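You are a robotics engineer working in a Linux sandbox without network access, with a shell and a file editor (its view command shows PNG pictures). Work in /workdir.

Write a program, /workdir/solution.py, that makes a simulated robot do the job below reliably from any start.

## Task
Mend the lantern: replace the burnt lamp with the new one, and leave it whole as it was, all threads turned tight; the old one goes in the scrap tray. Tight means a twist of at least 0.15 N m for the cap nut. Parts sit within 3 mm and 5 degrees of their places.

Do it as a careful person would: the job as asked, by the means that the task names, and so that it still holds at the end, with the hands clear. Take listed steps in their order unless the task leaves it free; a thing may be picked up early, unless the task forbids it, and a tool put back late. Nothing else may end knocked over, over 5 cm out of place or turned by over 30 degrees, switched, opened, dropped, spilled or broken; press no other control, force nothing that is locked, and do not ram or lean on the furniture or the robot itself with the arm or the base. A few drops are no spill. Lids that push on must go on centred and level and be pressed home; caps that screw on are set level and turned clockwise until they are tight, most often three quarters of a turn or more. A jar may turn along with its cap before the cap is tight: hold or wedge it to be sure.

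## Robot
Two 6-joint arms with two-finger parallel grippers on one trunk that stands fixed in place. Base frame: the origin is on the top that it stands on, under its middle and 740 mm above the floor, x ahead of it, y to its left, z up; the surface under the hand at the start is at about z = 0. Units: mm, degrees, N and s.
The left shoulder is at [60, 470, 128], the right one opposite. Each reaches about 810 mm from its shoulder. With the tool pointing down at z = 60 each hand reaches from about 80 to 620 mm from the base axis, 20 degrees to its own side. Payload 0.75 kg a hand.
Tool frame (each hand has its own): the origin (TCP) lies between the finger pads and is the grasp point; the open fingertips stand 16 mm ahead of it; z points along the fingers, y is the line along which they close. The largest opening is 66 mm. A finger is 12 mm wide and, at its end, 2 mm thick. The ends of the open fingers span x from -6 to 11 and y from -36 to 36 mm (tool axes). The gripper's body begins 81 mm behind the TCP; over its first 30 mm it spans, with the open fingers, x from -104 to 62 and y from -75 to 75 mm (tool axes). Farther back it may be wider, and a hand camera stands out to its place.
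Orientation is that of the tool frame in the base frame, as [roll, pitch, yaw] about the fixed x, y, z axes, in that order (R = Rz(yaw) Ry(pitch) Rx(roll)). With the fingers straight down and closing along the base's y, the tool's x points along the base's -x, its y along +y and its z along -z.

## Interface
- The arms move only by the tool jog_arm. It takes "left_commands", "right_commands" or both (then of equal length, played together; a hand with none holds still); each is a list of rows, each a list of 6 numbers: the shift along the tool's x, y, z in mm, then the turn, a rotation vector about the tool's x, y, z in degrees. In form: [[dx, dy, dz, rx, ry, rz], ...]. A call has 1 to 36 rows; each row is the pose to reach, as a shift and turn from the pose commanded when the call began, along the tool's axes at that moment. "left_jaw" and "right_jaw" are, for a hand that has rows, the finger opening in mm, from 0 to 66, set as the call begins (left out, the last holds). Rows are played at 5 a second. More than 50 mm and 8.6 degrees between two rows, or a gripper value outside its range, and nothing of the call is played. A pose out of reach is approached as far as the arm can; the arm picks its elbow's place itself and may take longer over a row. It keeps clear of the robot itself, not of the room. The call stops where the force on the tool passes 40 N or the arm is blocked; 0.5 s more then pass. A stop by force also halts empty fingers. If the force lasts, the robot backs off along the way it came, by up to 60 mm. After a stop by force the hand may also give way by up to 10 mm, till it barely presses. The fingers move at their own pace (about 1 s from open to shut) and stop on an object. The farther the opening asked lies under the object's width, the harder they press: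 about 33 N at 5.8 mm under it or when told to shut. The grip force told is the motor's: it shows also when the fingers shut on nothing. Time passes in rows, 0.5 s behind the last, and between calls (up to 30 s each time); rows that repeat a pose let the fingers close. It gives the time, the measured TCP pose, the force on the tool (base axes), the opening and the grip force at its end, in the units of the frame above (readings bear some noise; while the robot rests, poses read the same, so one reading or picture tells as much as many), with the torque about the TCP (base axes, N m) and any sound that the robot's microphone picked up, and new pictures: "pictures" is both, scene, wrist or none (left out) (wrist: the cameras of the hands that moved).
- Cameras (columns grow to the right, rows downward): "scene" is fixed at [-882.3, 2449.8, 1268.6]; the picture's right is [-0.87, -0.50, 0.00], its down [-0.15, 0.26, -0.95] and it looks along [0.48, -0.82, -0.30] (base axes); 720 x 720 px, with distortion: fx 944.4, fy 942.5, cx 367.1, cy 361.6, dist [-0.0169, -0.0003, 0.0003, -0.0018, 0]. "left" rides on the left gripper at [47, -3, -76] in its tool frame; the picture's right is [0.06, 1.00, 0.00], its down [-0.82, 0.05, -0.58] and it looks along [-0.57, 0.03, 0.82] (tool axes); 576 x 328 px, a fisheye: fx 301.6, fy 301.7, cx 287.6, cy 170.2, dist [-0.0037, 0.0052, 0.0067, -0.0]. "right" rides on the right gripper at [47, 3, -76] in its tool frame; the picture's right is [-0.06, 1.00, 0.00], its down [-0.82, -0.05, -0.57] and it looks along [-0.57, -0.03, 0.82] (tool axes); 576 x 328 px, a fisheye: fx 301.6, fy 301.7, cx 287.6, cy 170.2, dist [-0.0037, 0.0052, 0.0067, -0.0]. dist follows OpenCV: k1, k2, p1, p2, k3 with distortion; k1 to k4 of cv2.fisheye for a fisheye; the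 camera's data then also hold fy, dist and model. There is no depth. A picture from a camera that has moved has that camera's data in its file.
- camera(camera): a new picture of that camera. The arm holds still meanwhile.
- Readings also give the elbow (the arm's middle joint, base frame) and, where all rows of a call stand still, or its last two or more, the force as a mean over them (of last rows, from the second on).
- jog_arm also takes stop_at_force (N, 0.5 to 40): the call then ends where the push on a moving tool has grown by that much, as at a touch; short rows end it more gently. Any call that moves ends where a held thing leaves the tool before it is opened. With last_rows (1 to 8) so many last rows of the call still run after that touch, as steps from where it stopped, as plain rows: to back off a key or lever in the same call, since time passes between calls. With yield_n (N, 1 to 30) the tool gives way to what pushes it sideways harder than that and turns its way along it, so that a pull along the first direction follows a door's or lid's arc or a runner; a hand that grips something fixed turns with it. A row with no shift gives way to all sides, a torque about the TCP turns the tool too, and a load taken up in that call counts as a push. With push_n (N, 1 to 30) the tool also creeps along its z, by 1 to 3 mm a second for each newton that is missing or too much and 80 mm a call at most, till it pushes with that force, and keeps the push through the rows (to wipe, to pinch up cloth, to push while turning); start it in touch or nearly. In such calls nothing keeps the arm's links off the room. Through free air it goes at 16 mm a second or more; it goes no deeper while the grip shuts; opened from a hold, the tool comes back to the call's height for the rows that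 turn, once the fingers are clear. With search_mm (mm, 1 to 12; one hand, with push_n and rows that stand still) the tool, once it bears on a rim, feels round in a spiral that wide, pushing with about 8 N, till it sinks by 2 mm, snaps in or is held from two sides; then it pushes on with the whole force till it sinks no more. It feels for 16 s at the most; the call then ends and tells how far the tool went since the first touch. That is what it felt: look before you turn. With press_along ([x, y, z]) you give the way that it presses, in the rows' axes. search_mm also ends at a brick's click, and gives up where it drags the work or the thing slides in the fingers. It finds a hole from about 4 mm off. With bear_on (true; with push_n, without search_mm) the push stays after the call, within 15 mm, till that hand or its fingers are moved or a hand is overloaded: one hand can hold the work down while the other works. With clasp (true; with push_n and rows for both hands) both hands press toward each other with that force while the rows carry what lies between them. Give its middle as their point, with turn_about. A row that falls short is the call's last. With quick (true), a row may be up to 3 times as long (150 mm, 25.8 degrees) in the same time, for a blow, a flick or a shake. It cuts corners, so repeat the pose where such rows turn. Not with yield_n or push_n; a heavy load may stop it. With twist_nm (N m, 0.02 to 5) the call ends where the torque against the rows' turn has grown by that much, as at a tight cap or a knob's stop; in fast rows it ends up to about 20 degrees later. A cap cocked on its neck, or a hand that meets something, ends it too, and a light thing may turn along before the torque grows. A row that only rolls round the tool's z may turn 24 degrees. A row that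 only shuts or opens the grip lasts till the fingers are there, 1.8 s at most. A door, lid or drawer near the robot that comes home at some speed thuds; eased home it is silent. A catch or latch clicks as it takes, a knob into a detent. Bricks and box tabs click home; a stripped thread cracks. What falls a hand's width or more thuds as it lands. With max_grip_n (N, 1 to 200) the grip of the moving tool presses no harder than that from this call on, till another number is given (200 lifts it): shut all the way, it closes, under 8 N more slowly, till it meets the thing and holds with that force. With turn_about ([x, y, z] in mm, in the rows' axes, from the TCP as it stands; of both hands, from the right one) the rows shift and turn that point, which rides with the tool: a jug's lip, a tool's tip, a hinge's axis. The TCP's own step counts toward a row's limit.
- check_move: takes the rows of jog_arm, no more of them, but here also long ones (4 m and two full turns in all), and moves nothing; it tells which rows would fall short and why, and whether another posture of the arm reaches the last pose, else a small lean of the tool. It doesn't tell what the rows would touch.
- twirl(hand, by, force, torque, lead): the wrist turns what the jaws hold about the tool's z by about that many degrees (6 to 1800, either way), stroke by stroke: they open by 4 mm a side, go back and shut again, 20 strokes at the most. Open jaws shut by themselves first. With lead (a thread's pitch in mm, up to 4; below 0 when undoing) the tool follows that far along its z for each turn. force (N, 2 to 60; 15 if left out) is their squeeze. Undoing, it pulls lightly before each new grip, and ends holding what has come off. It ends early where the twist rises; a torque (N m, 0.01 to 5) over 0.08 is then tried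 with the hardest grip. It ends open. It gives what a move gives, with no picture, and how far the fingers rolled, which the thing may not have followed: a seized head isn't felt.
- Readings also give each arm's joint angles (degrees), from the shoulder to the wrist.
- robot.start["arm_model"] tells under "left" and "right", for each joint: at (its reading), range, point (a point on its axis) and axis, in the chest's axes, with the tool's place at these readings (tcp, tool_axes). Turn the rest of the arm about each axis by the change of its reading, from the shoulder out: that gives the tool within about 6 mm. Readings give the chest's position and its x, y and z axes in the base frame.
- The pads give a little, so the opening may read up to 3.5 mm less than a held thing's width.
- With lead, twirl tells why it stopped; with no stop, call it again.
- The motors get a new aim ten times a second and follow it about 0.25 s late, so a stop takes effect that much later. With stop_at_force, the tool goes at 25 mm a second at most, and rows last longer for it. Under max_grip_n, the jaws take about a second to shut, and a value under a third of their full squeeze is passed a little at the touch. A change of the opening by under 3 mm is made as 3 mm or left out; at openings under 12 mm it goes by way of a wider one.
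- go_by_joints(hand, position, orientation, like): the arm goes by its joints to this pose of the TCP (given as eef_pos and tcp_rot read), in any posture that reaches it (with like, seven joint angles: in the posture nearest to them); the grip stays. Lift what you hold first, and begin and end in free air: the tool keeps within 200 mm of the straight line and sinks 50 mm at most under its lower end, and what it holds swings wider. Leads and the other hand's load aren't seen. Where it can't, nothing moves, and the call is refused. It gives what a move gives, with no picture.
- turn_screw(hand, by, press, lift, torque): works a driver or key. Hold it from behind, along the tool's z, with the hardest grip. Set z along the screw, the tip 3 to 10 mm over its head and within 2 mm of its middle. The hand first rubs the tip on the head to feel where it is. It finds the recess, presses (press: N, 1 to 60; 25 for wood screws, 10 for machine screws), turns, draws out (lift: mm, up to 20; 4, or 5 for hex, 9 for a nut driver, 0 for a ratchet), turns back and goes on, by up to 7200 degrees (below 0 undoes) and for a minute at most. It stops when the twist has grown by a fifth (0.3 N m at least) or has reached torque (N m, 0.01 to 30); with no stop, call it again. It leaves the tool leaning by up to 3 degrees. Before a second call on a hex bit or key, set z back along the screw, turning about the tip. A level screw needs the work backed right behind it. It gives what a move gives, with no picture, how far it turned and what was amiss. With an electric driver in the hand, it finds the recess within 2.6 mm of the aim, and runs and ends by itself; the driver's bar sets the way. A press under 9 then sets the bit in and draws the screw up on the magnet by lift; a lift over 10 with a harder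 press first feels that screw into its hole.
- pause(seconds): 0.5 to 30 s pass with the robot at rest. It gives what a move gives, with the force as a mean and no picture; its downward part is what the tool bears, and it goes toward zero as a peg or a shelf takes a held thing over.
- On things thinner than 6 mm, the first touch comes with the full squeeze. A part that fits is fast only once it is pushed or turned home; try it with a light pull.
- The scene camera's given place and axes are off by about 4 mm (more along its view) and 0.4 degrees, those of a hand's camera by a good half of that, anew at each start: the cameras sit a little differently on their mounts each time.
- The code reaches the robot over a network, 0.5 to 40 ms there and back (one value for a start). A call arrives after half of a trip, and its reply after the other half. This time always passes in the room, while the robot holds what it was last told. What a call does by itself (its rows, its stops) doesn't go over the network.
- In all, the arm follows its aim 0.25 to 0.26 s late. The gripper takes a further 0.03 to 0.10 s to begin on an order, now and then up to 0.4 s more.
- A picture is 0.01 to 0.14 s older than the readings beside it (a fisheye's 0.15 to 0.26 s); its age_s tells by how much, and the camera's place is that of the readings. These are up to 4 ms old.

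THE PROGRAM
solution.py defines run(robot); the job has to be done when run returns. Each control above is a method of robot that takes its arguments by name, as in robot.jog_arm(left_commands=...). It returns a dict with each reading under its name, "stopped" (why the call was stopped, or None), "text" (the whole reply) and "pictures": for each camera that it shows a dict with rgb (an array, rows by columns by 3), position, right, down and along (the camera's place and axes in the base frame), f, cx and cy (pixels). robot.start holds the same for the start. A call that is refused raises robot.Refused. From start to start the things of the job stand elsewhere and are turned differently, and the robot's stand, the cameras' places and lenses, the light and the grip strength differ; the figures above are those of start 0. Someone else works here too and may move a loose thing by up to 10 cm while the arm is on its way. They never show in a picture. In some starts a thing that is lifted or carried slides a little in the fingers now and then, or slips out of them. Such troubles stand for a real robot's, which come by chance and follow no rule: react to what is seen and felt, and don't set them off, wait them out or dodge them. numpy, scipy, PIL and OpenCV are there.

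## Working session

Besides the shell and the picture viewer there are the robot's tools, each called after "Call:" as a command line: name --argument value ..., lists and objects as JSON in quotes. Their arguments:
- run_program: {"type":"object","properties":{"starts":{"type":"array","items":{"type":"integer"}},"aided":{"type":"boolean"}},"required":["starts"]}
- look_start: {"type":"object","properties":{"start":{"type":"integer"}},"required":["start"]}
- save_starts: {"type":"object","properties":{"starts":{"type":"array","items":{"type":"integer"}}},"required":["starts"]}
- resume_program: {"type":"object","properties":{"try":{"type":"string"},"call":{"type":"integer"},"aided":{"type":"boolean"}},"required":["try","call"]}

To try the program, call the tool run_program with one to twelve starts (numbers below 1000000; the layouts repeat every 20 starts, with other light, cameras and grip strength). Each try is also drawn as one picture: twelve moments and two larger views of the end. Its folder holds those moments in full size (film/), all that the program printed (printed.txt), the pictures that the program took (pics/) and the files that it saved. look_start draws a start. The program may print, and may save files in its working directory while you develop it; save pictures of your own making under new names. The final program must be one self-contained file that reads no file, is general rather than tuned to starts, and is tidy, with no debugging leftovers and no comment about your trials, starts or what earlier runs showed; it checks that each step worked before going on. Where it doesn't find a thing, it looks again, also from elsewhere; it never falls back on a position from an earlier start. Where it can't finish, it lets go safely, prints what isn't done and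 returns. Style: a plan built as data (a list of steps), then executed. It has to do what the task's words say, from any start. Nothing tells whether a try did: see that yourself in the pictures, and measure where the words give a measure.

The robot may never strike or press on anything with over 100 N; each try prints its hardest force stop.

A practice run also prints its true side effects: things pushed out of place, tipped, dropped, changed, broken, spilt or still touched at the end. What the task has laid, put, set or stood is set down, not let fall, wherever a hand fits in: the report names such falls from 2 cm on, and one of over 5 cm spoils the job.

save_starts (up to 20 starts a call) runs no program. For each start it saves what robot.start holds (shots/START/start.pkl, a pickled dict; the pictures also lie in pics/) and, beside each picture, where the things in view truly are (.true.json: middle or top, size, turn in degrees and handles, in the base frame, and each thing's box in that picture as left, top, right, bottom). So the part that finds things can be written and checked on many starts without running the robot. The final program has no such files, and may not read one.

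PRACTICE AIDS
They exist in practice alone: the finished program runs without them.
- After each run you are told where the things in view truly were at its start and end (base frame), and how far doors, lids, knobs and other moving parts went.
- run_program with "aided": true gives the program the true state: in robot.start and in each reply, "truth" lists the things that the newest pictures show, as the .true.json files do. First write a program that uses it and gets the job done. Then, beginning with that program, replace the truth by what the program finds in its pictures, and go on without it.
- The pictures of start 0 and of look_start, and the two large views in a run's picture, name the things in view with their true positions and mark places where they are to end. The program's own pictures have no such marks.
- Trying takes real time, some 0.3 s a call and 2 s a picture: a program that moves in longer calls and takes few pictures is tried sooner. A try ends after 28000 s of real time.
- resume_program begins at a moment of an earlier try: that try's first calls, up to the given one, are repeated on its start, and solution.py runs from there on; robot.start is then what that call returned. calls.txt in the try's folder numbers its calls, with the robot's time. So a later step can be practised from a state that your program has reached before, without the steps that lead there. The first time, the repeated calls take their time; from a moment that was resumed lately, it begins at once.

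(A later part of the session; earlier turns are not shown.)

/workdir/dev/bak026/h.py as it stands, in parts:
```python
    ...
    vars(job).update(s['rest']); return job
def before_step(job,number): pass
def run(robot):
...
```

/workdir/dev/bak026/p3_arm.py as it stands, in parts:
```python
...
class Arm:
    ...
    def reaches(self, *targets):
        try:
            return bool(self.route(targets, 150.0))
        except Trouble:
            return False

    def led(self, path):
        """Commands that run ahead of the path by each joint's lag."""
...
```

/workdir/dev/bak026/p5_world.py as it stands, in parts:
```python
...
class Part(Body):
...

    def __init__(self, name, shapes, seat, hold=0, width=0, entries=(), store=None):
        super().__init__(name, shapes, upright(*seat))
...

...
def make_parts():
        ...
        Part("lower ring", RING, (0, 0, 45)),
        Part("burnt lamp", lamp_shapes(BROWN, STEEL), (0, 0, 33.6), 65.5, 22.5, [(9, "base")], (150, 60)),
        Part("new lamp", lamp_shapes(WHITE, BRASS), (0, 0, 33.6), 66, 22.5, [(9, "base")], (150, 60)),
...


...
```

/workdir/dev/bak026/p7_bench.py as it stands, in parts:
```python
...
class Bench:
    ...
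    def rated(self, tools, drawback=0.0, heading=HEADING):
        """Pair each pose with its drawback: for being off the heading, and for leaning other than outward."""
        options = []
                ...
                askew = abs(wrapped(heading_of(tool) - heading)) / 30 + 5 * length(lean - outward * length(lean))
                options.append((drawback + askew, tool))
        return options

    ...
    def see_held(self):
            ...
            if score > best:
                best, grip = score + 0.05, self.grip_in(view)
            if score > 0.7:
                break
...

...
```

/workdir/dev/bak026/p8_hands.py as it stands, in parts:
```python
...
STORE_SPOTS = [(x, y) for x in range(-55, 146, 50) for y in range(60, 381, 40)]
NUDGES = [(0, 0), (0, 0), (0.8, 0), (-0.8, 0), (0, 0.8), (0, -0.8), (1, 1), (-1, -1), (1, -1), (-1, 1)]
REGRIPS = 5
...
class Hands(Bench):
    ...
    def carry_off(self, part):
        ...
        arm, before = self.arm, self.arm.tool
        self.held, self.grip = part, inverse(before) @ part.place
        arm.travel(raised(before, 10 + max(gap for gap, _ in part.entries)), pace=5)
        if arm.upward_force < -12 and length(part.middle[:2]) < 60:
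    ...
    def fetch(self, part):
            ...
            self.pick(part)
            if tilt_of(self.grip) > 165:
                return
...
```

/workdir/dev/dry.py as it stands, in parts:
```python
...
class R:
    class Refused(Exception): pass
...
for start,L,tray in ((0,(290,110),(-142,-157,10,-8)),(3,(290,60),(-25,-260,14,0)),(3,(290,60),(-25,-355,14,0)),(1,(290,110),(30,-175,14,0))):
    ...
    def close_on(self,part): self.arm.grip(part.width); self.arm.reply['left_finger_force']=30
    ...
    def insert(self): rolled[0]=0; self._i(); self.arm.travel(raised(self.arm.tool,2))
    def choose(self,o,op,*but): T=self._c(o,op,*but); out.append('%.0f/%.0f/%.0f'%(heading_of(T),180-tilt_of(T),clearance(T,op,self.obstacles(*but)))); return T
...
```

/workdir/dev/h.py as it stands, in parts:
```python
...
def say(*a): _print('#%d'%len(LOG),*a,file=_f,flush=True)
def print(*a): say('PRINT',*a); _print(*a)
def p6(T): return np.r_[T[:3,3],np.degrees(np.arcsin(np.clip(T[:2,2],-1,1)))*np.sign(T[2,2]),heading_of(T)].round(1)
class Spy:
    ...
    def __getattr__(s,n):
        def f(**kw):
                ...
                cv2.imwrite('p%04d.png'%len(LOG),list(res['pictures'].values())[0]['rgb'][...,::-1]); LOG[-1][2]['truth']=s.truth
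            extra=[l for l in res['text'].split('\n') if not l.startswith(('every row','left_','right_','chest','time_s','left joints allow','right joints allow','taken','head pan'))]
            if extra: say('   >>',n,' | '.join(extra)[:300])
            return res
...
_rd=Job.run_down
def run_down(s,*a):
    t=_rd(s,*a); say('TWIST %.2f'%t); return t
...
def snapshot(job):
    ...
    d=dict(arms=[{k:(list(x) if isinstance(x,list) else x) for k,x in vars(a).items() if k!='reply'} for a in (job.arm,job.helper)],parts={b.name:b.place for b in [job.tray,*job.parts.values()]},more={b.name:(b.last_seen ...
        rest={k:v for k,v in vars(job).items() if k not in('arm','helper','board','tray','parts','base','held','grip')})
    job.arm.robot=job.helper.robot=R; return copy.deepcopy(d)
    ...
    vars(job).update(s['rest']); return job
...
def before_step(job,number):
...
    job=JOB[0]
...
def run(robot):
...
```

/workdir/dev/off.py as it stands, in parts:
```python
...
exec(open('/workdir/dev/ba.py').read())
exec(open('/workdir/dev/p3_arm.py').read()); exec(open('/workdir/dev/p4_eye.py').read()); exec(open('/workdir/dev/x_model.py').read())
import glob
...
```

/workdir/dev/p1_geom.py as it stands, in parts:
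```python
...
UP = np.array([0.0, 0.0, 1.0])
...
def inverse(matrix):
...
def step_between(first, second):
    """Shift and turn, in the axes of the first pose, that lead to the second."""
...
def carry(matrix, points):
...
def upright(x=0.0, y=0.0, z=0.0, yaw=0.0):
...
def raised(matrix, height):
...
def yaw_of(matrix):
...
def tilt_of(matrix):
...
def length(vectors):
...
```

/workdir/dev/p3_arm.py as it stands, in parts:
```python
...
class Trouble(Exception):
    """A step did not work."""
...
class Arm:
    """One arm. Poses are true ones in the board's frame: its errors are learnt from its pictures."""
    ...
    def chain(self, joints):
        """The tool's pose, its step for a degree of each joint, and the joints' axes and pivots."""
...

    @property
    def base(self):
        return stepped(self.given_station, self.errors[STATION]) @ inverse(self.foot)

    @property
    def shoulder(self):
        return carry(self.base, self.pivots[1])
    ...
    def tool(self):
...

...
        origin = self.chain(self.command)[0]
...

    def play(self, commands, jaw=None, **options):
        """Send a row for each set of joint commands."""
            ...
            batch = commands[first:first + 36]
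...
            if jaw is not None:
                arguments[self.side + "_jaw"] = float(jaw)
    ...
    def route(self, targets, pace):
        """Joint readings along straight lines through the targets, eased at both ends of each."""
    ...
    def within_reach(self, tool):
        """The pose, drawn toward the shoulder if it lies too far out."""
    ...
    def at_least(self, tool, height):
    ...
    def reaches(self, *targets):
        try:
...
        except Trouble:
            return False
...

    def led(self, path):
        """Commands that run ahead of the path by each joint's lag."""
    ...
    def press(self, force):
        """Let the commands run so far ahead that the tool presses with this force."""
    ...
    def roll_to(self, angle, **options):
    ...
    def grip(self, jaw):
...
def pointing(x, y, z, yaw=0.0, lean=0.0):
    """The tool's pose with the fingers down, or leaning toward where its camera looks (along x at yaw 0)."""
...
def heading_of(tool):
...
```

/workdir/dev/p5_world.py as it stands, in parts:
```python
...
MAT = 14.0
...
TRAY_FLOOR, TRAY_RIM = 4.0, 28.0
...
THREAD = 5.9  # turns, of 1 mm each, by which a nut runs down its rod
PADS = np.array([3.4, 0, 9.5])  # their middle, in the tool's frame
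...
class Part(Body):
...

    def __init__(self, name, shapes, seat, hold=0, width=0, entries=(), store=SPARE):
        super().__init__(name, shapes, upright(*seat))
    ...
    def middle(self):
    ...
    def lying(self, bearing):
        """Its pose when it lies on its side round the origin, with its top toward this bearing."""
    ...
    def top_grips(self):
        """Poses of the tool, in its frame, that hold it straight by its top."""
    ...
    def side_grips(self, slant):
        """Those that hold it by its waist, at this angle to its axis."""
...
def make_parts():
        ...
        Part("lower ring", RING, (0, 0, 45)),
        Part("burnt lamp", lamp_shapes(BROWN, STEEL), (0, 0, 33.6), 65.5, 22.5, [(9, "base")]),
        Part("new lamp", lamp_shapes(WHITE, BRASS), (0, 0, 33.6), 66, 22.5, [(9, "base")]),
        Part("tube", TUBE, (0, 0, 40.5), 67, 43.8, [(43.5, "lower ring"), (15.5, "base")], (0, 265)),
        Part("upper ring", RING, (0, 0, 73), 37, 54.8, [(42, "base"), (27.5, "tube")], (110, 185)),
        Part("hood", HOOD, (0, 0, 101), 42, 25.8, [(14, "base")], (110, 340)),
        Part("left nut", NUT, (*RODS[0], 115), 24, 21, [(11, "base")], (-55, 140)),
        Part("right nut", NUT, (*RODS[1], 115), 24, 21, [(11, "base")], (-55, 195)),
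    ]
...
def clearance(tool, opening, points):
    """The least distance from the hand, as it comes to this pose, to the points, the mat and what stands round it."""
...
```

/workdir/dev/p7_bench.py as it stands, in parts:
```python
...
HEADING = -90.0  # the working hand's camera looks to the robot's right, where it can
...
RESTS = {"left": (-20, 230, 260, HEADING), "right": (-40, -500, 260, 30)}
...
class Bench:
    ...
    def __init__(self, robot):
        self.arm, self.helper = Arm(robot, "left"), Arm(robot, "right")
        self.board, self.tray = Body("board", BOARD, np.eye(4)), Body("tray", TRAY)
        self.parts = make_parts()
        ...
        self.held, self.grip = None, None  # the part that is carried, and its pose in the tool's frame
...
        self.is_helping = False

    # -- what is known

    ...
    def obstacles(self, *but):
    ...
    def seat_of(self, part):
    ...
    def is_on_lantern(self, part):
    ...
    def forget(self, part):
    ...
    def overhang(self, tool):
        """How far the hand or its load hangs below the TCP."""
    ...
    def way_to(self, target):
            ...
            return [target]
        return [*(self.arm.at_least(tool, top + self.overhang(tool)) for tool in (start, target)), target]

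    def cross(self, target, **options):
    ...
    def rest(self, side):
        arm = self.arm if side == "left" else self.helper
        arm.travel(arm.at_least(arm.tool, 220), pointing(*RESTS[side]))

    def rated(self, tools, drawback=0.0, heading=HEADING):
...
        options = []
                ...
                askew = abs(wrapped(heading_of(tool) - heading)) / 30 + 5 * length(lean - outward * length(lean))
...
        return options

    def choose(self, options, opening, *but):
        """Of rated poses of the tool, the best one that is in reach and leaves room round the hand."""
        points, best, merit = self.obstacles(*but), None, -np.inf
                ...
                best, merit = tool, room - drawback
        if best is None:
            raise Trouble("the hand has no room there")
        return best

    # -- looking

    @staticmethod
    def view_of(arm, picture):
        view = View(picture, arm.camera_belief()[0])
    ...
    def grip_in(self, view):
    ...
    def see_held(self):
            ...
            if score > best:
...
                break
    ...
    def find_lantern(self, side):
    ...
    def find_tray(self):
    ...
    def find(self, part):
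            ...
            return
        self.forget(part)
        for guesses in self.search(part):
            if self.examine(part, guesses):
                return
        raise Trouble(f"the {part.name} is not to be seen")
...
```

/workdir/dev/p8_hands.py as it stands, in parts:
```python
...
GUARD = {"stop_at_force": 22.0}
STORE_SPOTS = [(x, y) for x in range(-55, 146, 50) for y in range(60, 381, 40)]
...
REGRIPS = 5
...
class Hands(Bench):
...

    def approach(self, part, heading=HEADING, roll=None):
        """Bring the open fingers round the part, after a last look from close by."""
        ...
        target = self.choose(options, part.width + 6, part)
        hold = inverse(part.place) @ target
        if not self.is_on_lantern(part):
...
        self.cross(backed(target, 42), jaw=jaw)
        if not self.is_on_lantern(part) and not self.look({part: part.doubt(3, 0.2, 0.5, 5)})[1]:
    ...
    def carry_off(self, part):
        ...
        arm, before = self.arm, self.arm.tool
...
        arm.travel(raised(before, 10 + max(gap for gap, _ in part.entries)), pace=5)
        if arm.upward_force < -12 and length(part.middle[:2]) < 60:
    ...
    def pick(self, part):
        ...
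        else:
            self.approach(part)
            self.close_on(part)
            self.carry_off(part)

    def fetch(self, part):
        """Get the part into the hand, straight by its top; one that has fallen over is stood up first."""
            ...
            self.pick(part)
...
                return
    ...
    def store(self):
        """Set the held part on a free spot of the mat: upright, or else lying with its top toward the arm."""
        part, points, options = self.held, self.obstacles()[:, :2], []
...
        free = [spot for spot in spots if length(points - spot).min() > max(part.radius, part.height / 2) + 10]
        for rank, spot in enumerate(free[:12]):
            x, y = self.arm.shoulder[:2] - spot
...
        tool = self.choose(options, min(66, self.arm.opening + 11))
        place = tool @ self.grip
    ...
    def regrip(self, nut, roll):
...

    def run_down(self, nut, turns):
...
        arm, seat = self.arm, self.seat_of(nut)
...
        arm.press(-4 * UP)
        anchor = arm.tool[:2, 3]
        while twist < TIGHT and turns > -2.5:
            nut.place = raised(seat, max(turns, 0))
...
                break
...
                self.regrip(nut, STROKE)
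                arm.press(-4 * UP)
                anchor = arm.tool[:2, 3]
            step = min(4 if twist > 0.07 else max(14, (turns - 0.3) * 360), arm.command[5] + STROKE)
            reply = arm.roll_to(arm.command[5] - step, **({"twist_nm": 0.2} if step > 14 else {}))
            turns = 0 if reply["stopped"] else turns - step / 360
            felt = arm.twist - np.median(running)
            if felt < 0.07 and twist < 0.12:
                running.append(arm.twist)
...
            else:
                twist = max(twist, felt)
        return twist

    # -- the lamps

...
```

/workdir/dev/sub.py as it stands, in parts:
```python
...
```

```bash
cd /workdir && python3 - <<'E'
exec(open('/workdir/dev/sub.py').read())
sub('p3_arm.py','''        try:
            return bool(self.route(targets, 150.0))
        except Trouble:
            return False
''','''        try:
            path = self.route(targets, 150.0)
        except Trouble:
            return False
        rows = self.rows_for(path[::-1 - len(path) // 30][::-1])
        return abs(path[-1][5]) < 168 and "fall short" not in self.robot.check_move(**rows)["text"]
''')
sub('p3_arm.py','''            origin = self.chain(self.command)[0]
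            arguments = {self.side + "_commands": [step_between(origin, self.chain(c)[0]).tolist() for c in batch]}
''','''            arguments = self.rows_for(batch)
''')
sub('p3_arm.py','''    def play(self, commands''','''    def rows_for(self, commands):
        origin = self.chain(self.command)[0]
        return {self.side + "_commands": [step_between(origin, self.chain(c)[0]).tolist() for c in commands]}

    def play(self, commands''')
sub('p7_bench.py','''                best, grip = score + 0.05, self.grip_in(view)
            if score > 0.7:''','''                best, grip = score + 0.15, self.grip_in(view)
            if score > 0.62:''')
sub('p7_bench.py','''        self.is_helping = False

    # -- what''','''        self.misses = []  # poses of the tool in which the last tries to grip came to nothing
        self.is_helping = False

    # -- what''')
sub('p7_bench.py','''        """Pair each pose with its drawback: for being off the heading, and for leaning other than outward."""''','''        """Pair each pose with its drawback: for being off the heading, leaning other than outward, having failed."""''')
sub('p7_bench.py','''                options.append((drawback + askew, tool))''','''                failed = sum(np.abs(step_between(tool, miss)).max() < 8 for miss in self.misses)
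                options.append((drawback + askew + 6 * failed, tool))''')
sub('p8_hands.py','''        hold = inverse(part.place) @ target
''','''        hold = inverse(part.place) @ target
        if not self.is_on_lantern(part):
            self.misses.append(target)
''')
sub('p8_hands.py','''        self.held, self.grip = part, inverse(before) @ part.place
        arm.travel(raised(before, 10''','''        self.held, self.grip, self.misses = part, inverse(before) @ part.place, []
        arm.travel(raised(before, 10''')
sub('p8_hands.py','''NUDGES = [(0, 0), (0, 0), (0.8, 0), (-0.8, 0), (0, 0.8), (0, -0.8), (1, 1), (-1, -1), (1, -1), (-1, 1)]''',
'''NUDGES = [(0, 0), (0, -0.7), (0, 0), (0.7, -0.3), (-0.7, -0.3), (0, 0.8), (0, -1.5), (1.1, 0.6), (-1.1, 0.6), (0, 1.8)]''')
s=open('dev/p8_hands.py').read()
a=s.index('        part, points, options = self.held, self.obstacles()'); b=s.index('        tool = self.choose(options, min(66, self.arm.opening + 11))')
s=s[:a]+'''        part, points, options = self.held, self.obstacles()[:, :2], []
        home = part.store if self.slant < 15 else SPARE
        spots = sorted([home, *STORE_SPOTS], key=lambda spot: length(np.subtract(spot, home)))
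        free = [spot for spot in spots if length(points - spot).min() > max(part.radius, part.height / 2) + 10]
        for rank, spot in enumerate(free[:12]):
            x, y = self.arm.shoulder[:2] - spot
            rest = np.eye(4) if self.slant < 65 else part.lying(np.degrees(np.arctan2(y, x)))
            options += self.placings(upright(*spot, MAT) @ rest, 15, 3 * np.sqrt(rank))
'''+s[b:]
open('dev/p8_hands.py','w').write(s)
sub('p8_hands.py','if tilt_of(self.grip) > 165:','if self.slant < 15:')
sub('p8_hands.py','''    def approach(self''','''    @property
    def slant(self):
        """The angle between the fingers and the held part's axis."""
        return 180 - tilt_of(self.grip)

    def approach(self''')
sub('p5_world.py','''THREAD = ''','''SPARE = (150, 60)  # a spot of the mat that is handy for changing a grip
THREAD = ''')
s=open('dev/p5_world.py').read().replace(', (150, 60)),','),').replace('store=None','store=SPARE'); open('dev/p5_world.py','w').write(s)
s=open('dev/p8_hands.py').read()
a=s.index('    def run_down'); b=s.index('    # -- the lamps')
s=s[:a]+'''    def run_down(self, nut, turns):
        """Turn the gripped nut clockwise, at last in short steps, till it is tight; gives the twist that it took."""
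        arm, seat = self.arm, self.seat_of(nut)
        running, twist, slips = [0.05], 0.0, 0
        arm.press(-4 * UP)
        anchor = arm.tool[:2, 3]
        while twist < TIGHT and turns > -2.5:
            nut.place = raised(seat, max(turns, 0))
            slipping = length(arm.tool[:2, 3] - anchor) > 1.5
            slips += slipping
            if slips > 2:
                break
            if slipping or arm.command[5] < 1 - STROKE:
                self.regrip(nut, STROKE)
                arm.press(-4 * UP)
                anchor = arm.tool[:2, 3]
            step = min(4 if twist > 0.07 else max(14, (turns - 0.3) * 360), arm.command[5] + STROKE)
            reply = arm.roll_to(arm.command[5] - step, **({"twist_nm": 0.2} if step > 14 else {}))
            turns = 0 if reply["stopped"] else turns - step / 360
            felt = arm.twist - np.median(running)
            if felt < 0.07 and twist < 0.12:
                running.append(arm.twist)
                twist, anchor = felt, arm.tool[:2, 3]
            else:
                twist = max(twist, felt)
        return twist

'''+s[b:]
open('dev/p8_hands.py','w').write(s)
sub('h.py',"extra=[l for l in res['text'].split('\\n') if not l.startswith(('left_',","extra=[l for l in res['text'].split('\\n') if not l.startswith(('every row','left_',")
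sub('h.py',"def before_step(job,number): pass",'''JOB=[None]; DROPS=0; TODO=set(); RNG=[None]
def before_step(job,number):
    if JOB[0] is None:
        RNG[0]=np.random.default_rng(int(job.arm.robot.start['pictures']['left']['rgb'].sum())); TODO.update(RNG[0].choice(STEPS,DROPS,replace=False).tolist())
    JOB[:]=[job,number]
STEPS=range(4,16)
_tv=Arm.travel
def travel(s,*T,**k):
    job=JOB[0]
    if job and s is job.arm and job.held and JOB[1] in TODO and len(T)==3:
        TODO.remove(JOB[1]); c=s.led(s.route(T,35.)); n=int(len(c)*RNG[0].uniform(0,1)**1.5*.8)+1
        s.play(c[:n]); say('DROP',job.held.name,p6(s.tool)); s.play(c[n:n+3],jaw=min(66,s.opening+12)); s.grip(0); raise Trouble('TEST drop')
    return _tv(s,*T,**k)
Arm.travel=travel''')
sub('dry.py',"    class Refused(Exception): pass","    class Refused(Exception): pass\n    check_move=staticmethod(lambda **k:{'text':''})")
E
python3 dev/dry.py 2>&1 | cut -c1-100 | tail; sh dev/mk.sh 'DROPS=3'
```

```text
The lantern is mended.
0 [452, 799.2000000000054, 81] 9 -90/0/9 -84/0/17 -90/0/113 -90/0/11 -91/0/30 -90/0/113 -35/0/24 -95
The lantern is mended.
3 [450, 797.8000000000052, 81] 9 -90/0/9 -88/0/21 -90/0/113 -90/0/11 -93/0/30 -90/0/113 -35/0/24 -95
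The lantern is mended.
3 [450, 798.6000000000053, 81] 11 -90/0/9 -88/0/21 -90/0/113 -90/0/11 -93/0/30 -90/0/113 -35/0/24 -9
The lantern is mended.
1 [452, 799.0000000000055, 81] 9 -90/0/9 -84/0/17 -90/0/113 -90/0/11 -91/0/30 -90/0/113 -35/0/24 -95
1836 solution.py
```

```bash
cd /workdir && cat > dev/dry_fall.py <<'E'
# python3 dev/dry.py dev/dry_fall.py : can fallen parts be fetched?
if tray[1]==-260:
    rng=np.random.default_rng(int(sys.argv[2])); job=Job(R); job.make_room(); job.find_lantern('left'); job.find_tray(); order=['new lamp','tube','upper ring','hood','left nut','right nut']; ok=0
    for trial in range(45):
        name=['new lamp','tube','left nut'][trial%3]; p=job.parts[name]; job.held=None; job.misses=[]; job.parts['burnt lamp'].place=None
        for n in order: q=job.parts[n]; q.place=q.seat if order.index(n)<order.index(name) else upright(*q.store,MAT)
        while 1:
            xy=rng.uniform((-100,-170),(215,420)); b=rng.uniform(0,360); p.place=upright(*xy,MAT)@(p.lying(b) if trial%5 else np.eye(4))
            o=job.obstacles(p)[:,:2]; P=carry(p.place,p.points[::5])[:,:2]
            if length(o[:,None]-P).min()>3 and length(xy)>75: break
        out.clear(); job.rest('left')
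        try: job.fetch(p); ok+=1
        except Trouble as e: print(name,xy.round(),round(b) if trial%5 else 'up',e,out[-4:])
    print(ok,'of 45')
E
(python3 dev/dry.py dev/dry_fall.py 1 > tmp/o0 2>&1 & python3 dev/dry.py dev/dry_fall.py 2 > tmp/o1 2>&1; wait; cat tmp/o0 tmp/o1 | cut -c1-160)
```

```text
new lamp [ 43. -91.] 145 the hand has no room there ['-135/0/177']
left nut [  63. -102.] up the hand has no room there ['-90/0/30']
new lamp [-53. 314.] 246 the hand has no room there ['-90/0/115', '66/45/3']
left nut [171. 347.] 170 the hand has no room there ['-90/0/74', '-10/45/24']
Traceback (most recent call last):
  File "/workdir/dev/dry.py", line 35, in <module>
    if len(sys.argv)>1: exec(open(sys.argv[1]).read()); continue
                        ~~~~^^^^^^^^^^^^^^^^^^^^^^^^^^
  File "<string>", line 11, in <module>
  File "<string>", line 1094, in rest
  File "<string>", line 600, in travel
  File "<string>", line 572, in route
Trouble: a way is out of the arm's reach
left nut [ 119. -107.] 38 the hand has no room there ['-90/0/28']
left nut [-69.  96.] 176 the hand has no room there ['-90/0/85', '-4/35/10']
left nut [ 205. -144.] 318 the hand has no room there ['-90/0/50', '-42/45/6']
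new lamp [203. 249.] 266 the hand has no room there ['-90/0/43']
tube [206. -12.] 93 the hand has no room there ['-90/0/84']
left nut [-11. 118.] 321 the hand has no room there ['-90/0/105', '-39/45/10']
left nut [181. 394.] 61 the left nut does not stand up ['-43/0/17', '-90/0/95', '-43/0/17', '-43/0/17']
left nut [  13. -118.] 54 the hand has no room there ['-90/0/58']
new lamp [-43. 266.] 65 the hand has no room there ['-90/0/126']
tube [  -5. -137.] 272 the hand has no room there ['-90/0/147']
35 of 45
```

```bash
cd /workdir && python3 - <<'E'
exec(open('/workdir/dev/sub.py').read())
sub('dry_fall.py',"out.clear(); job.rest('left')","out.clear(); job.arm.joints=job.arm.command=Q0")
sub('dry_fall.py',"; ok=0","; ok=0; job.rest('left'); Q0=job.arm.joints; print(job.arm.limits.T)")
sub('dry_fall.py',"e,out[-4:])","e,out[-2:],job.arm.joints.round())")
E
(python3 dev/dry.py dev/dry_fall.py 1 > tmp/o0 2>&1 & python3 dev/dry.py dev/dry_fall.py 2 > tmp/o1 2>&1; wait; cat tmp/o0 tmp/o1 | sed 's/the hand has//' | cut -c1-160)
```

```text
[[-175. -104.    2. -175. -105. -175.]
 [ 175.   70.  178.  175.  126.  175.]]
new lamp [ 43. -91.] 145  no room there ['-135/0/177'] [ 60.  40.  42.   0.  99. -75.]
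left nut [  63. -102.] up  no room there ['-90/0/30'] [ 60.  40.  42.   0.  99. -30.]
new lamp [-53. 314.] 246  no room there ['-90/0/115', '66/45/3'] [ -7.  -1. 145.  40.  70.  33.]
left nut [171. 347.] 170  no room there ['-90/0/74', '-10/45/24'] [   8.    1.  140.  165.    6. -167.]
new lamp [ -14. -166.] 232  no room there ['-90/0/129'] [ 69.  40.  42.   0.  99. -21.]
left nut [126.  -7.] 48  no room there ['-90/0/59', '-132/35/18'] [  37.   45.   60.   35.   81. -103.]
new lamp [69. 96.] 345 a way is out of the arm's reach ['-90/0/176', '165/35/7'] [ 45.  14.  85.   0.  82. -45.]
new lamp [ 89. -16.] 95  no room there ['-90/0/156'] [ 52.  36.  49.   0.  96. -38.]
tube [105. 188.] 12  no room there ['-90/0/140'] [ 32.   8.  93.   0.  80. -59.]
new lamp [  21. -158.] 29  no room there ['-90/0/158'] [ 66.  40.  42.   0.  99. -24.]
left nut [ 160. -134.] 33  no room there ['-90/0/35'] [ 54.  40.  42.   0.  99. -36.]
tube [ 138. -131.] 60  no room there ['-90/0/169'] [ 55.  40.  42.   0.  99. -35.]
left nut [-13. 155.] 201 the left nut does not stand up ['-43/0/17', '-43/0/17'] [43. 36. 69.  0. 76. -0.]
32 of 45
[[-175. -104.    2. -175. -105. -175.]
 [ 175.   70.  178.  175.  126.  175.]]
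left nut [ 119. -107.] 38  no room there ['-90/0/28'] [ 55.  40.  42.   0.  99. -35.]
left nut [-69.  96.] 176  no room there ['-90/0/85', '-4/35/10'] [ 83.   5. 128. -47.  50. 110.]
left nut [ 205. -144.] 318  no room there ['-90/0/50', '-42/45/6'] [ 54.  52.  52. -15.  33.  21.]
new lamp [203. 249.] 266  no room there ['-90/0/43'] [ 19.  20.  75.   0.  85. -71.]
tube [206. -12.] 93  no room there ['-90/0/84'] [ 43.  40.  42.   0.  99. -47.]
left nut [-11. 118.] 321  no room there ['-90/0/105', '-39/45/10'] [  62.   -3.  145. -104.   16.  121.]
left nut [181. 394.] 61 the left nut does not stand up ['-43/0/17', '-43/0/17'] [43. 36. 69.  0. 76. -0.]
left nut [  13. -118.] 54  no room there ['-90/0/58'] [ 65.  40.  42.   0.  99. -25.]
new lamp [-43. 266.] 65  no room there ['-90/0/126'] [ 35. -23. 126.   0.  78. -55.]
tube [  -5. -137.] 272  no room there ['-90/0/147'] [ 67.  40.  42.   0.  99. -23.]
35 of 45
```

```bash
cd /workdir && python3 - <<'E'
exec(open('/workdir/dev/sub.py').read())
sub('p3_arm.py','''        try:
            path = self.route(targets, 150.0)
        except Trouble:
            return False
        rows = self.rows_for(path[::-1 - len(path) // 30][::-1])
        return abs(path[-1][5]) < 168 and "fall short" not in self.robot.check_move(**rows)["text"]
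''','''        """Whether the arm can go through these poses, clear of itself and with its wrist bent."""
        try:
            path = np.array(self.route(targets, 150.0))
        except Trouble:
            return False
        if path[:, 4].min() < min(10, self.joints[4] - 3) or abs(path[-1, 5]) > 168:
            return False
        return "fall short" not in self.robot.check_move(**self.rows_for(path[::-(1 + len(path) // 30)][::-1]))["text"]
''')
sub('p7_bench.py','''        self.arm, self.helper = Arm(robot, "left"), Arm(robot, "right")
''','''        self.arms = {side: Arm(robot, side) for side in ("left", "right")}
        self.arm, self.helper = self.arms.values()
''')
sub('p7_bench.py','''        return [*(self.arm.at_least(tool, top + self.overhang(tool)) for tool in (start, target)), target]
''','''        stops = [start, target]
        if max(map(tilt_of, stops)) < 160:
            stops.insert(1, self.arm.within_reach(pointing(*start[:3, 3], heading_of(start))))
        return [*(self.arm.at_least(tool, top + self.overhang(tool)) for tool in stops), target]
''')
sub('p7_bench.py','''        arm = self.arm if side == "left" else self.helper
        arm.travel(arm.at_least(arm.tool, 220), pointing(*RESTS[side]))
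''','''        arm = self.arms[side]
        arm.travel(arm.at_least(arm.tool, 220), pointing(*RESTS[side]))

    def work_with(self, side):
        if self.arm.side != side:
            self.rest(self.arm.side)
            self.arm = self.arms[side]
''')
sub('p7_bench.py','''        arm = self.arm if side == "left" else self.helper
''','''        arm = self.arms[side]
''')
sub('p7_bench.py','''    def choose(self, options, opening, *but):
        """Of rated poses of the tool, the best one that is in reach and leaves room round the hand."""''','''    def best_of(self, options, opening, *but):
        """Of rated poses of the tool, the best one that is in reach and leaves room round the hand, if any."""''')
sub('p7_bench.py','''        if best is None:
            raise Trouble("the hand has no room there")''','''        return best

    def choose(self, options, opening, *but):
        best = self.best_of(options, opening, *but)
        if best is None:
            raise Trouble("the hand has no room there")''')
s=open('dev/p8_hands.py').read()
a=s.index('    def approach'); b=s.index('        hold = inverse(part.place) @ target')
s=s[:a]+'''    def grips(self, part, heading=HEADING):
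        """Rated poses of the tool that hold the part."""
        place = part.place
        if part.is_round and tilt_of(place) < 30:
            place = place @ upright(yaw=-yaw_of(place))
        options = self.rated([place @ grip for grip in part.top_grips()], 0, heading)
        for slant in (25, 35, 45, 55, 80, 90, 110, 135):
            options += self.rated([place @ grip for grip in part.side_grips(slant)], 20 + abs(slant - 45) / 5)
        return options

    def approach(self, part, heading=HEADING, roll=None):
        """Bring the open fingers round the part, after a last look from close by."""
        arm, jaw = self.arm, min(66, part.width + 11)
        target = self.choose(self.grips(part, heading), part.width + 6, part)
'''+s[b:]
a=s.index('        part, points, options = self.held, self.obstacles()'); b=s.index('        tool = self.choose(options, min(66, self.arm.opening + 11))')
s=s[:a]+'''        part, points, options = self.held, self.obstacles(), []
        home = HANDOVER if self.arm is self.helper else SPARE if self.slant > 15 else part.store
        spots = sorted([home, *STORE_SPOTS], key=lambda spot: length(np.subtract(spot, home)))
        taken = points[points[:, 2] > MAT + 1, :2]
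        free = [spot for spot in spots if length(taken - spot).min() > max(part.radius, part.height / 2) + 10]
        for rank, spot in enumerate(free[:12]):
            x, y = spot - self.arms["left"].shoulder[:2]
            outward = np.degrees(np.arctan2(y, x))
            cramped = home is not part.store and clearance(pointing(*spot, MAT + 18, outward, 45), 40, points) < 3
            rest = np.eye(4) if self.slant < 65 else part.lying(outward + 180)
            options += self.placings(upright(*spot, MAT) @ rest, 15, 3 * np.sqrt(rank) + 20 * cramped)
'''+s[b:]
open('dev/p8_hands.py','w').write(s)
sub('p8_hands.py','''        else:
            self.approach(part)
            self.close_on(part)
            self.carry_off(part)
''','''        else:
            if part.middle[1] < 0 and self.best_of(self.grips(part), part.width + 6, part) is None:
                self.pass_on(part)
            self.lift(part)

    def lift(self, part):
        self.approach(part)
        self.close_on(part)
        self.carry_off(part)

    def pass_on(self, part):
        """The helper puts a part that has fallen to its side where the left hand can take it."""
        self.work_with("right")
        self.find(part)
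        self.lift(part)
        self.store()
        self.work_with("left")
        self.find(part)
''')
sub('p8_hands.py','''STORE_SPOTS = [(x, y) for x in range(-55, 146, 50) for y in range(60, 381, 40)]
''','''STORE_SPOTS = [(x, y) for x in range(-70, 171, 30) for y in range(-230, 381, 30)]
SPARE, HANDOVER = (150, 90), (0, -175)  # spots of the mat for a change of grip, and of hands
''')
sub('p5_world.py','''SPARE = (150, 60)  # a spot of the mat that is handy for changing a grip
''','')
sub('p5_world.py','store=SPARE','store=(150, 60)')
sub('p9_job.py','''                self.forget(part)

''','''                self.forget(part)
        self.work_with("left")

''')
sub('h.py',"if k not in('arm','helper',","if k not in('arms','arm','helper',")
sub('dry_fall.py',"out.clear(); job.arm.joints=job.arm.command=Q0","out.clear(); job.arm=job.arms['left']; job.arm.joints=job.arm.command=Q0; job.helper.joints=job.helper.command=Q1")
sub('dry_fall.py',"print(job.arm.limits.T)","job.find_lantern('right'); Q1=job.helper.joints")
sub('dry_fall.py',"and length(xy)>75: break","and length(xy)>75 and all(length(xy-q.place[:2,3])>q.radius for q in job.parts.values() if q is not p and q.place is not None): break")
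sub('dry_fall.py',"job.arm.joints.round())","job.arm.side,job.arm.joints.round(),p.place[:3,3].round())")
E
(python3 dev/dry.py dev/dry_fall.py 1 > tmp/o0 2>&1 & python3 dev/dry.py dev/dry_fall.py 2 > tmp/o1 2>&1; wait; cat tmp/o0 tmp/o1 | sed 's/the hand has//' | cut -c1-170)
```

```text
new lamp [ 43. -91.] 145  no room there ['-135/0/177', '-90/0/202'] right [ 59.  37.  48.   0.  96. 149.] [  69. -109.   25.]
new lamp [-53. 314.] 246  no room there ['-90/0/115', '66/45/3'] left [ -7.  -1. 145.  40.  70.  33.] [-41. 342.  44.]
tube [148. -57.] 289  no room there ['-90/0/132', '-71/20/43'] left [ 49.  44.  49.   8.  69. -24.] [136. -23.  89.]
left nut [171. 347.] 170  no room there ['-90/0/95', '-40/35/19'] left [ 40.  15. 113.   0.  18.  -0.] [158.  83.  46.]
new lamp [ -14. -166.] 232  no room there ['-90/0/129', '-128/20/5'] left [ 65.  59.  29.  18.  83. -63.] [   6. -141.   44.]
new lamp [ 162. -133.] 297  no room there ['-90/0/158', '-63/45/25'] left [ 52.  46.  64.  17.  27. -23.] [ 147. -105.   44.]
left nut [128. 216.] 155  no room there ['-90/0/95', '-40/35/19'] left [ 40.  15. 113.   0.  18.  -0.] [158.  83.  46.]
left nut [ 13. 208.] 137  no room there ['-90/0/95', '-40/35/19'] left [ 40.  15. 113.   0.  18.  -0.] [158.  83.  46.]
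new lamp [215. -15.] 306  no room there ['-90/0/84', '-54/45/8'] left [ 41.  36.  84.  29.  20. -38.] [196.  10.  44.]
left nut [-86. -67.] 69  no room there ['-90/0/51', '-90/0/51'] right [ 73.  28.  62.   0.  90. 163.] [-89. -77.  25.]
new lamp [ 89. -16.] 95  no room there ['-90/0/156', '-0/0/166'] right [59. 40. 42.  0. 99. 59.] [ 92. -48.  25.]
left nut [  21. -158.] 29  no room there ['-90/0/95', '-40/35/19'] left [ 40.  15. 113.   0.  18.  -0.] [158.  83.  46.]
left nut [-13. 155.] 201  no room there ['-90/0/95', '-40/35/19'] left [ 40.  15. 113.   0.  18.  -0.] [158.  83.  46.]
32 of 45
left nut [ 119. -107.] 38  no room there ['-90/0/95', '-40/35/19'] left [ 40.  15. 113.   0.  18.  -0.] [158.  83.  46.]
left nut [-69.  96.] 176  no room there ['-90/0/85', '-4/35/10'] left [ 83.   5. 128. -47.  50. 110.] [-58.  95.  46.]
left nut [ 205. -144.] 318  no room there ['-90/0/50', '-42/45/6'] left [ 54.  52.  52. -15.  33.  21.] [ 197. -137.   46.]
new lamp [203. 249.] 266  no room there ['-90/0/43'] left [ 19.  20.  75.   0.  85. -71.] [205. 281.  25.]
tube [206. -12.] 93  no room there ['-90/0/84', '-0/0/104'] right [51. 40. 42.  0. 99. 51.] [209. -47.  36.]
tube [ 135. -145.] 252  no room there ['-90/0/176', '-108/45/30'] left [ 47.  62.  24.  40.  74. -66.] [ 146. -111.   89.]
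left nut [-11. 118.] 321  no room there ['-90/0/95', '-40/35/19'] left [ 40.  15. 113.   0.  18.  -0.] [158.  83.  46.]
left nut [181. 394.] 61  no room there ['-90/0/95', '-40/35/19'] left [ 40.  15. 113.   0.  18.  -0.] [158.  83.  46.]
new lamp [212. 398.] 356  no room there ['-90/0/34'] left [  0.  17.  80.   0.  84. -90.] [180. 401.  25.]
left nut [  13. -118.] 54  no room there ['-90/0/58', '-90/0/86'] right [ 60.  26.  65.   0.  89. 150.] [   6. -127.   25.]
new lamp [-43. 266.] 65  no room there ['-90/0/126'] left [ 35. -23. 126.   0.  78. -55.] [-56. 237.  25.]
tube [  -5. -137.] 272  no room there ['-90/0/147', '-88/20/6'] left [ 66.  41.  55.   8.  66. -24.] [  -7. -101.   89.]
tube [174.  73.] 281  no room there ['-90/0/71', '-79/0/16'] left [ 41.  41.  53.   0.  87. -38.] [167. 108.  89.]
32 of 45
```

```bash
cd /workdir && wc -l dev/p*.py dev/h.py && cat dev/mk.sh
```

```text
  196 dev/p1_geom.py
  150 dev/p2_view.py
  339 dev/p3_arm.py
   69 dev/p4_eye.py
  144 dev/p5_world.py
  110 dev/p6_search.py
  313 dev/p7_bench.py
  297 dev/p8_hands.py
  150 dev/p9_job.py
  105 dev/h.py
 1873 total
# sh dev/mk.sh ['python lines']  -> practice build with the logging harness;  sh dev/mk.sh final -> the final file
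cd /workdir; cat dev/p[1-9]_*.py > solution.py
if [ "$1" != final ]; then cat dev/h.py >> solution.py; echo "$1" >> solution.py; fi
python3 -c "compile(open('solution.py').read(),'s','exec')"; wc -l solution.py
```

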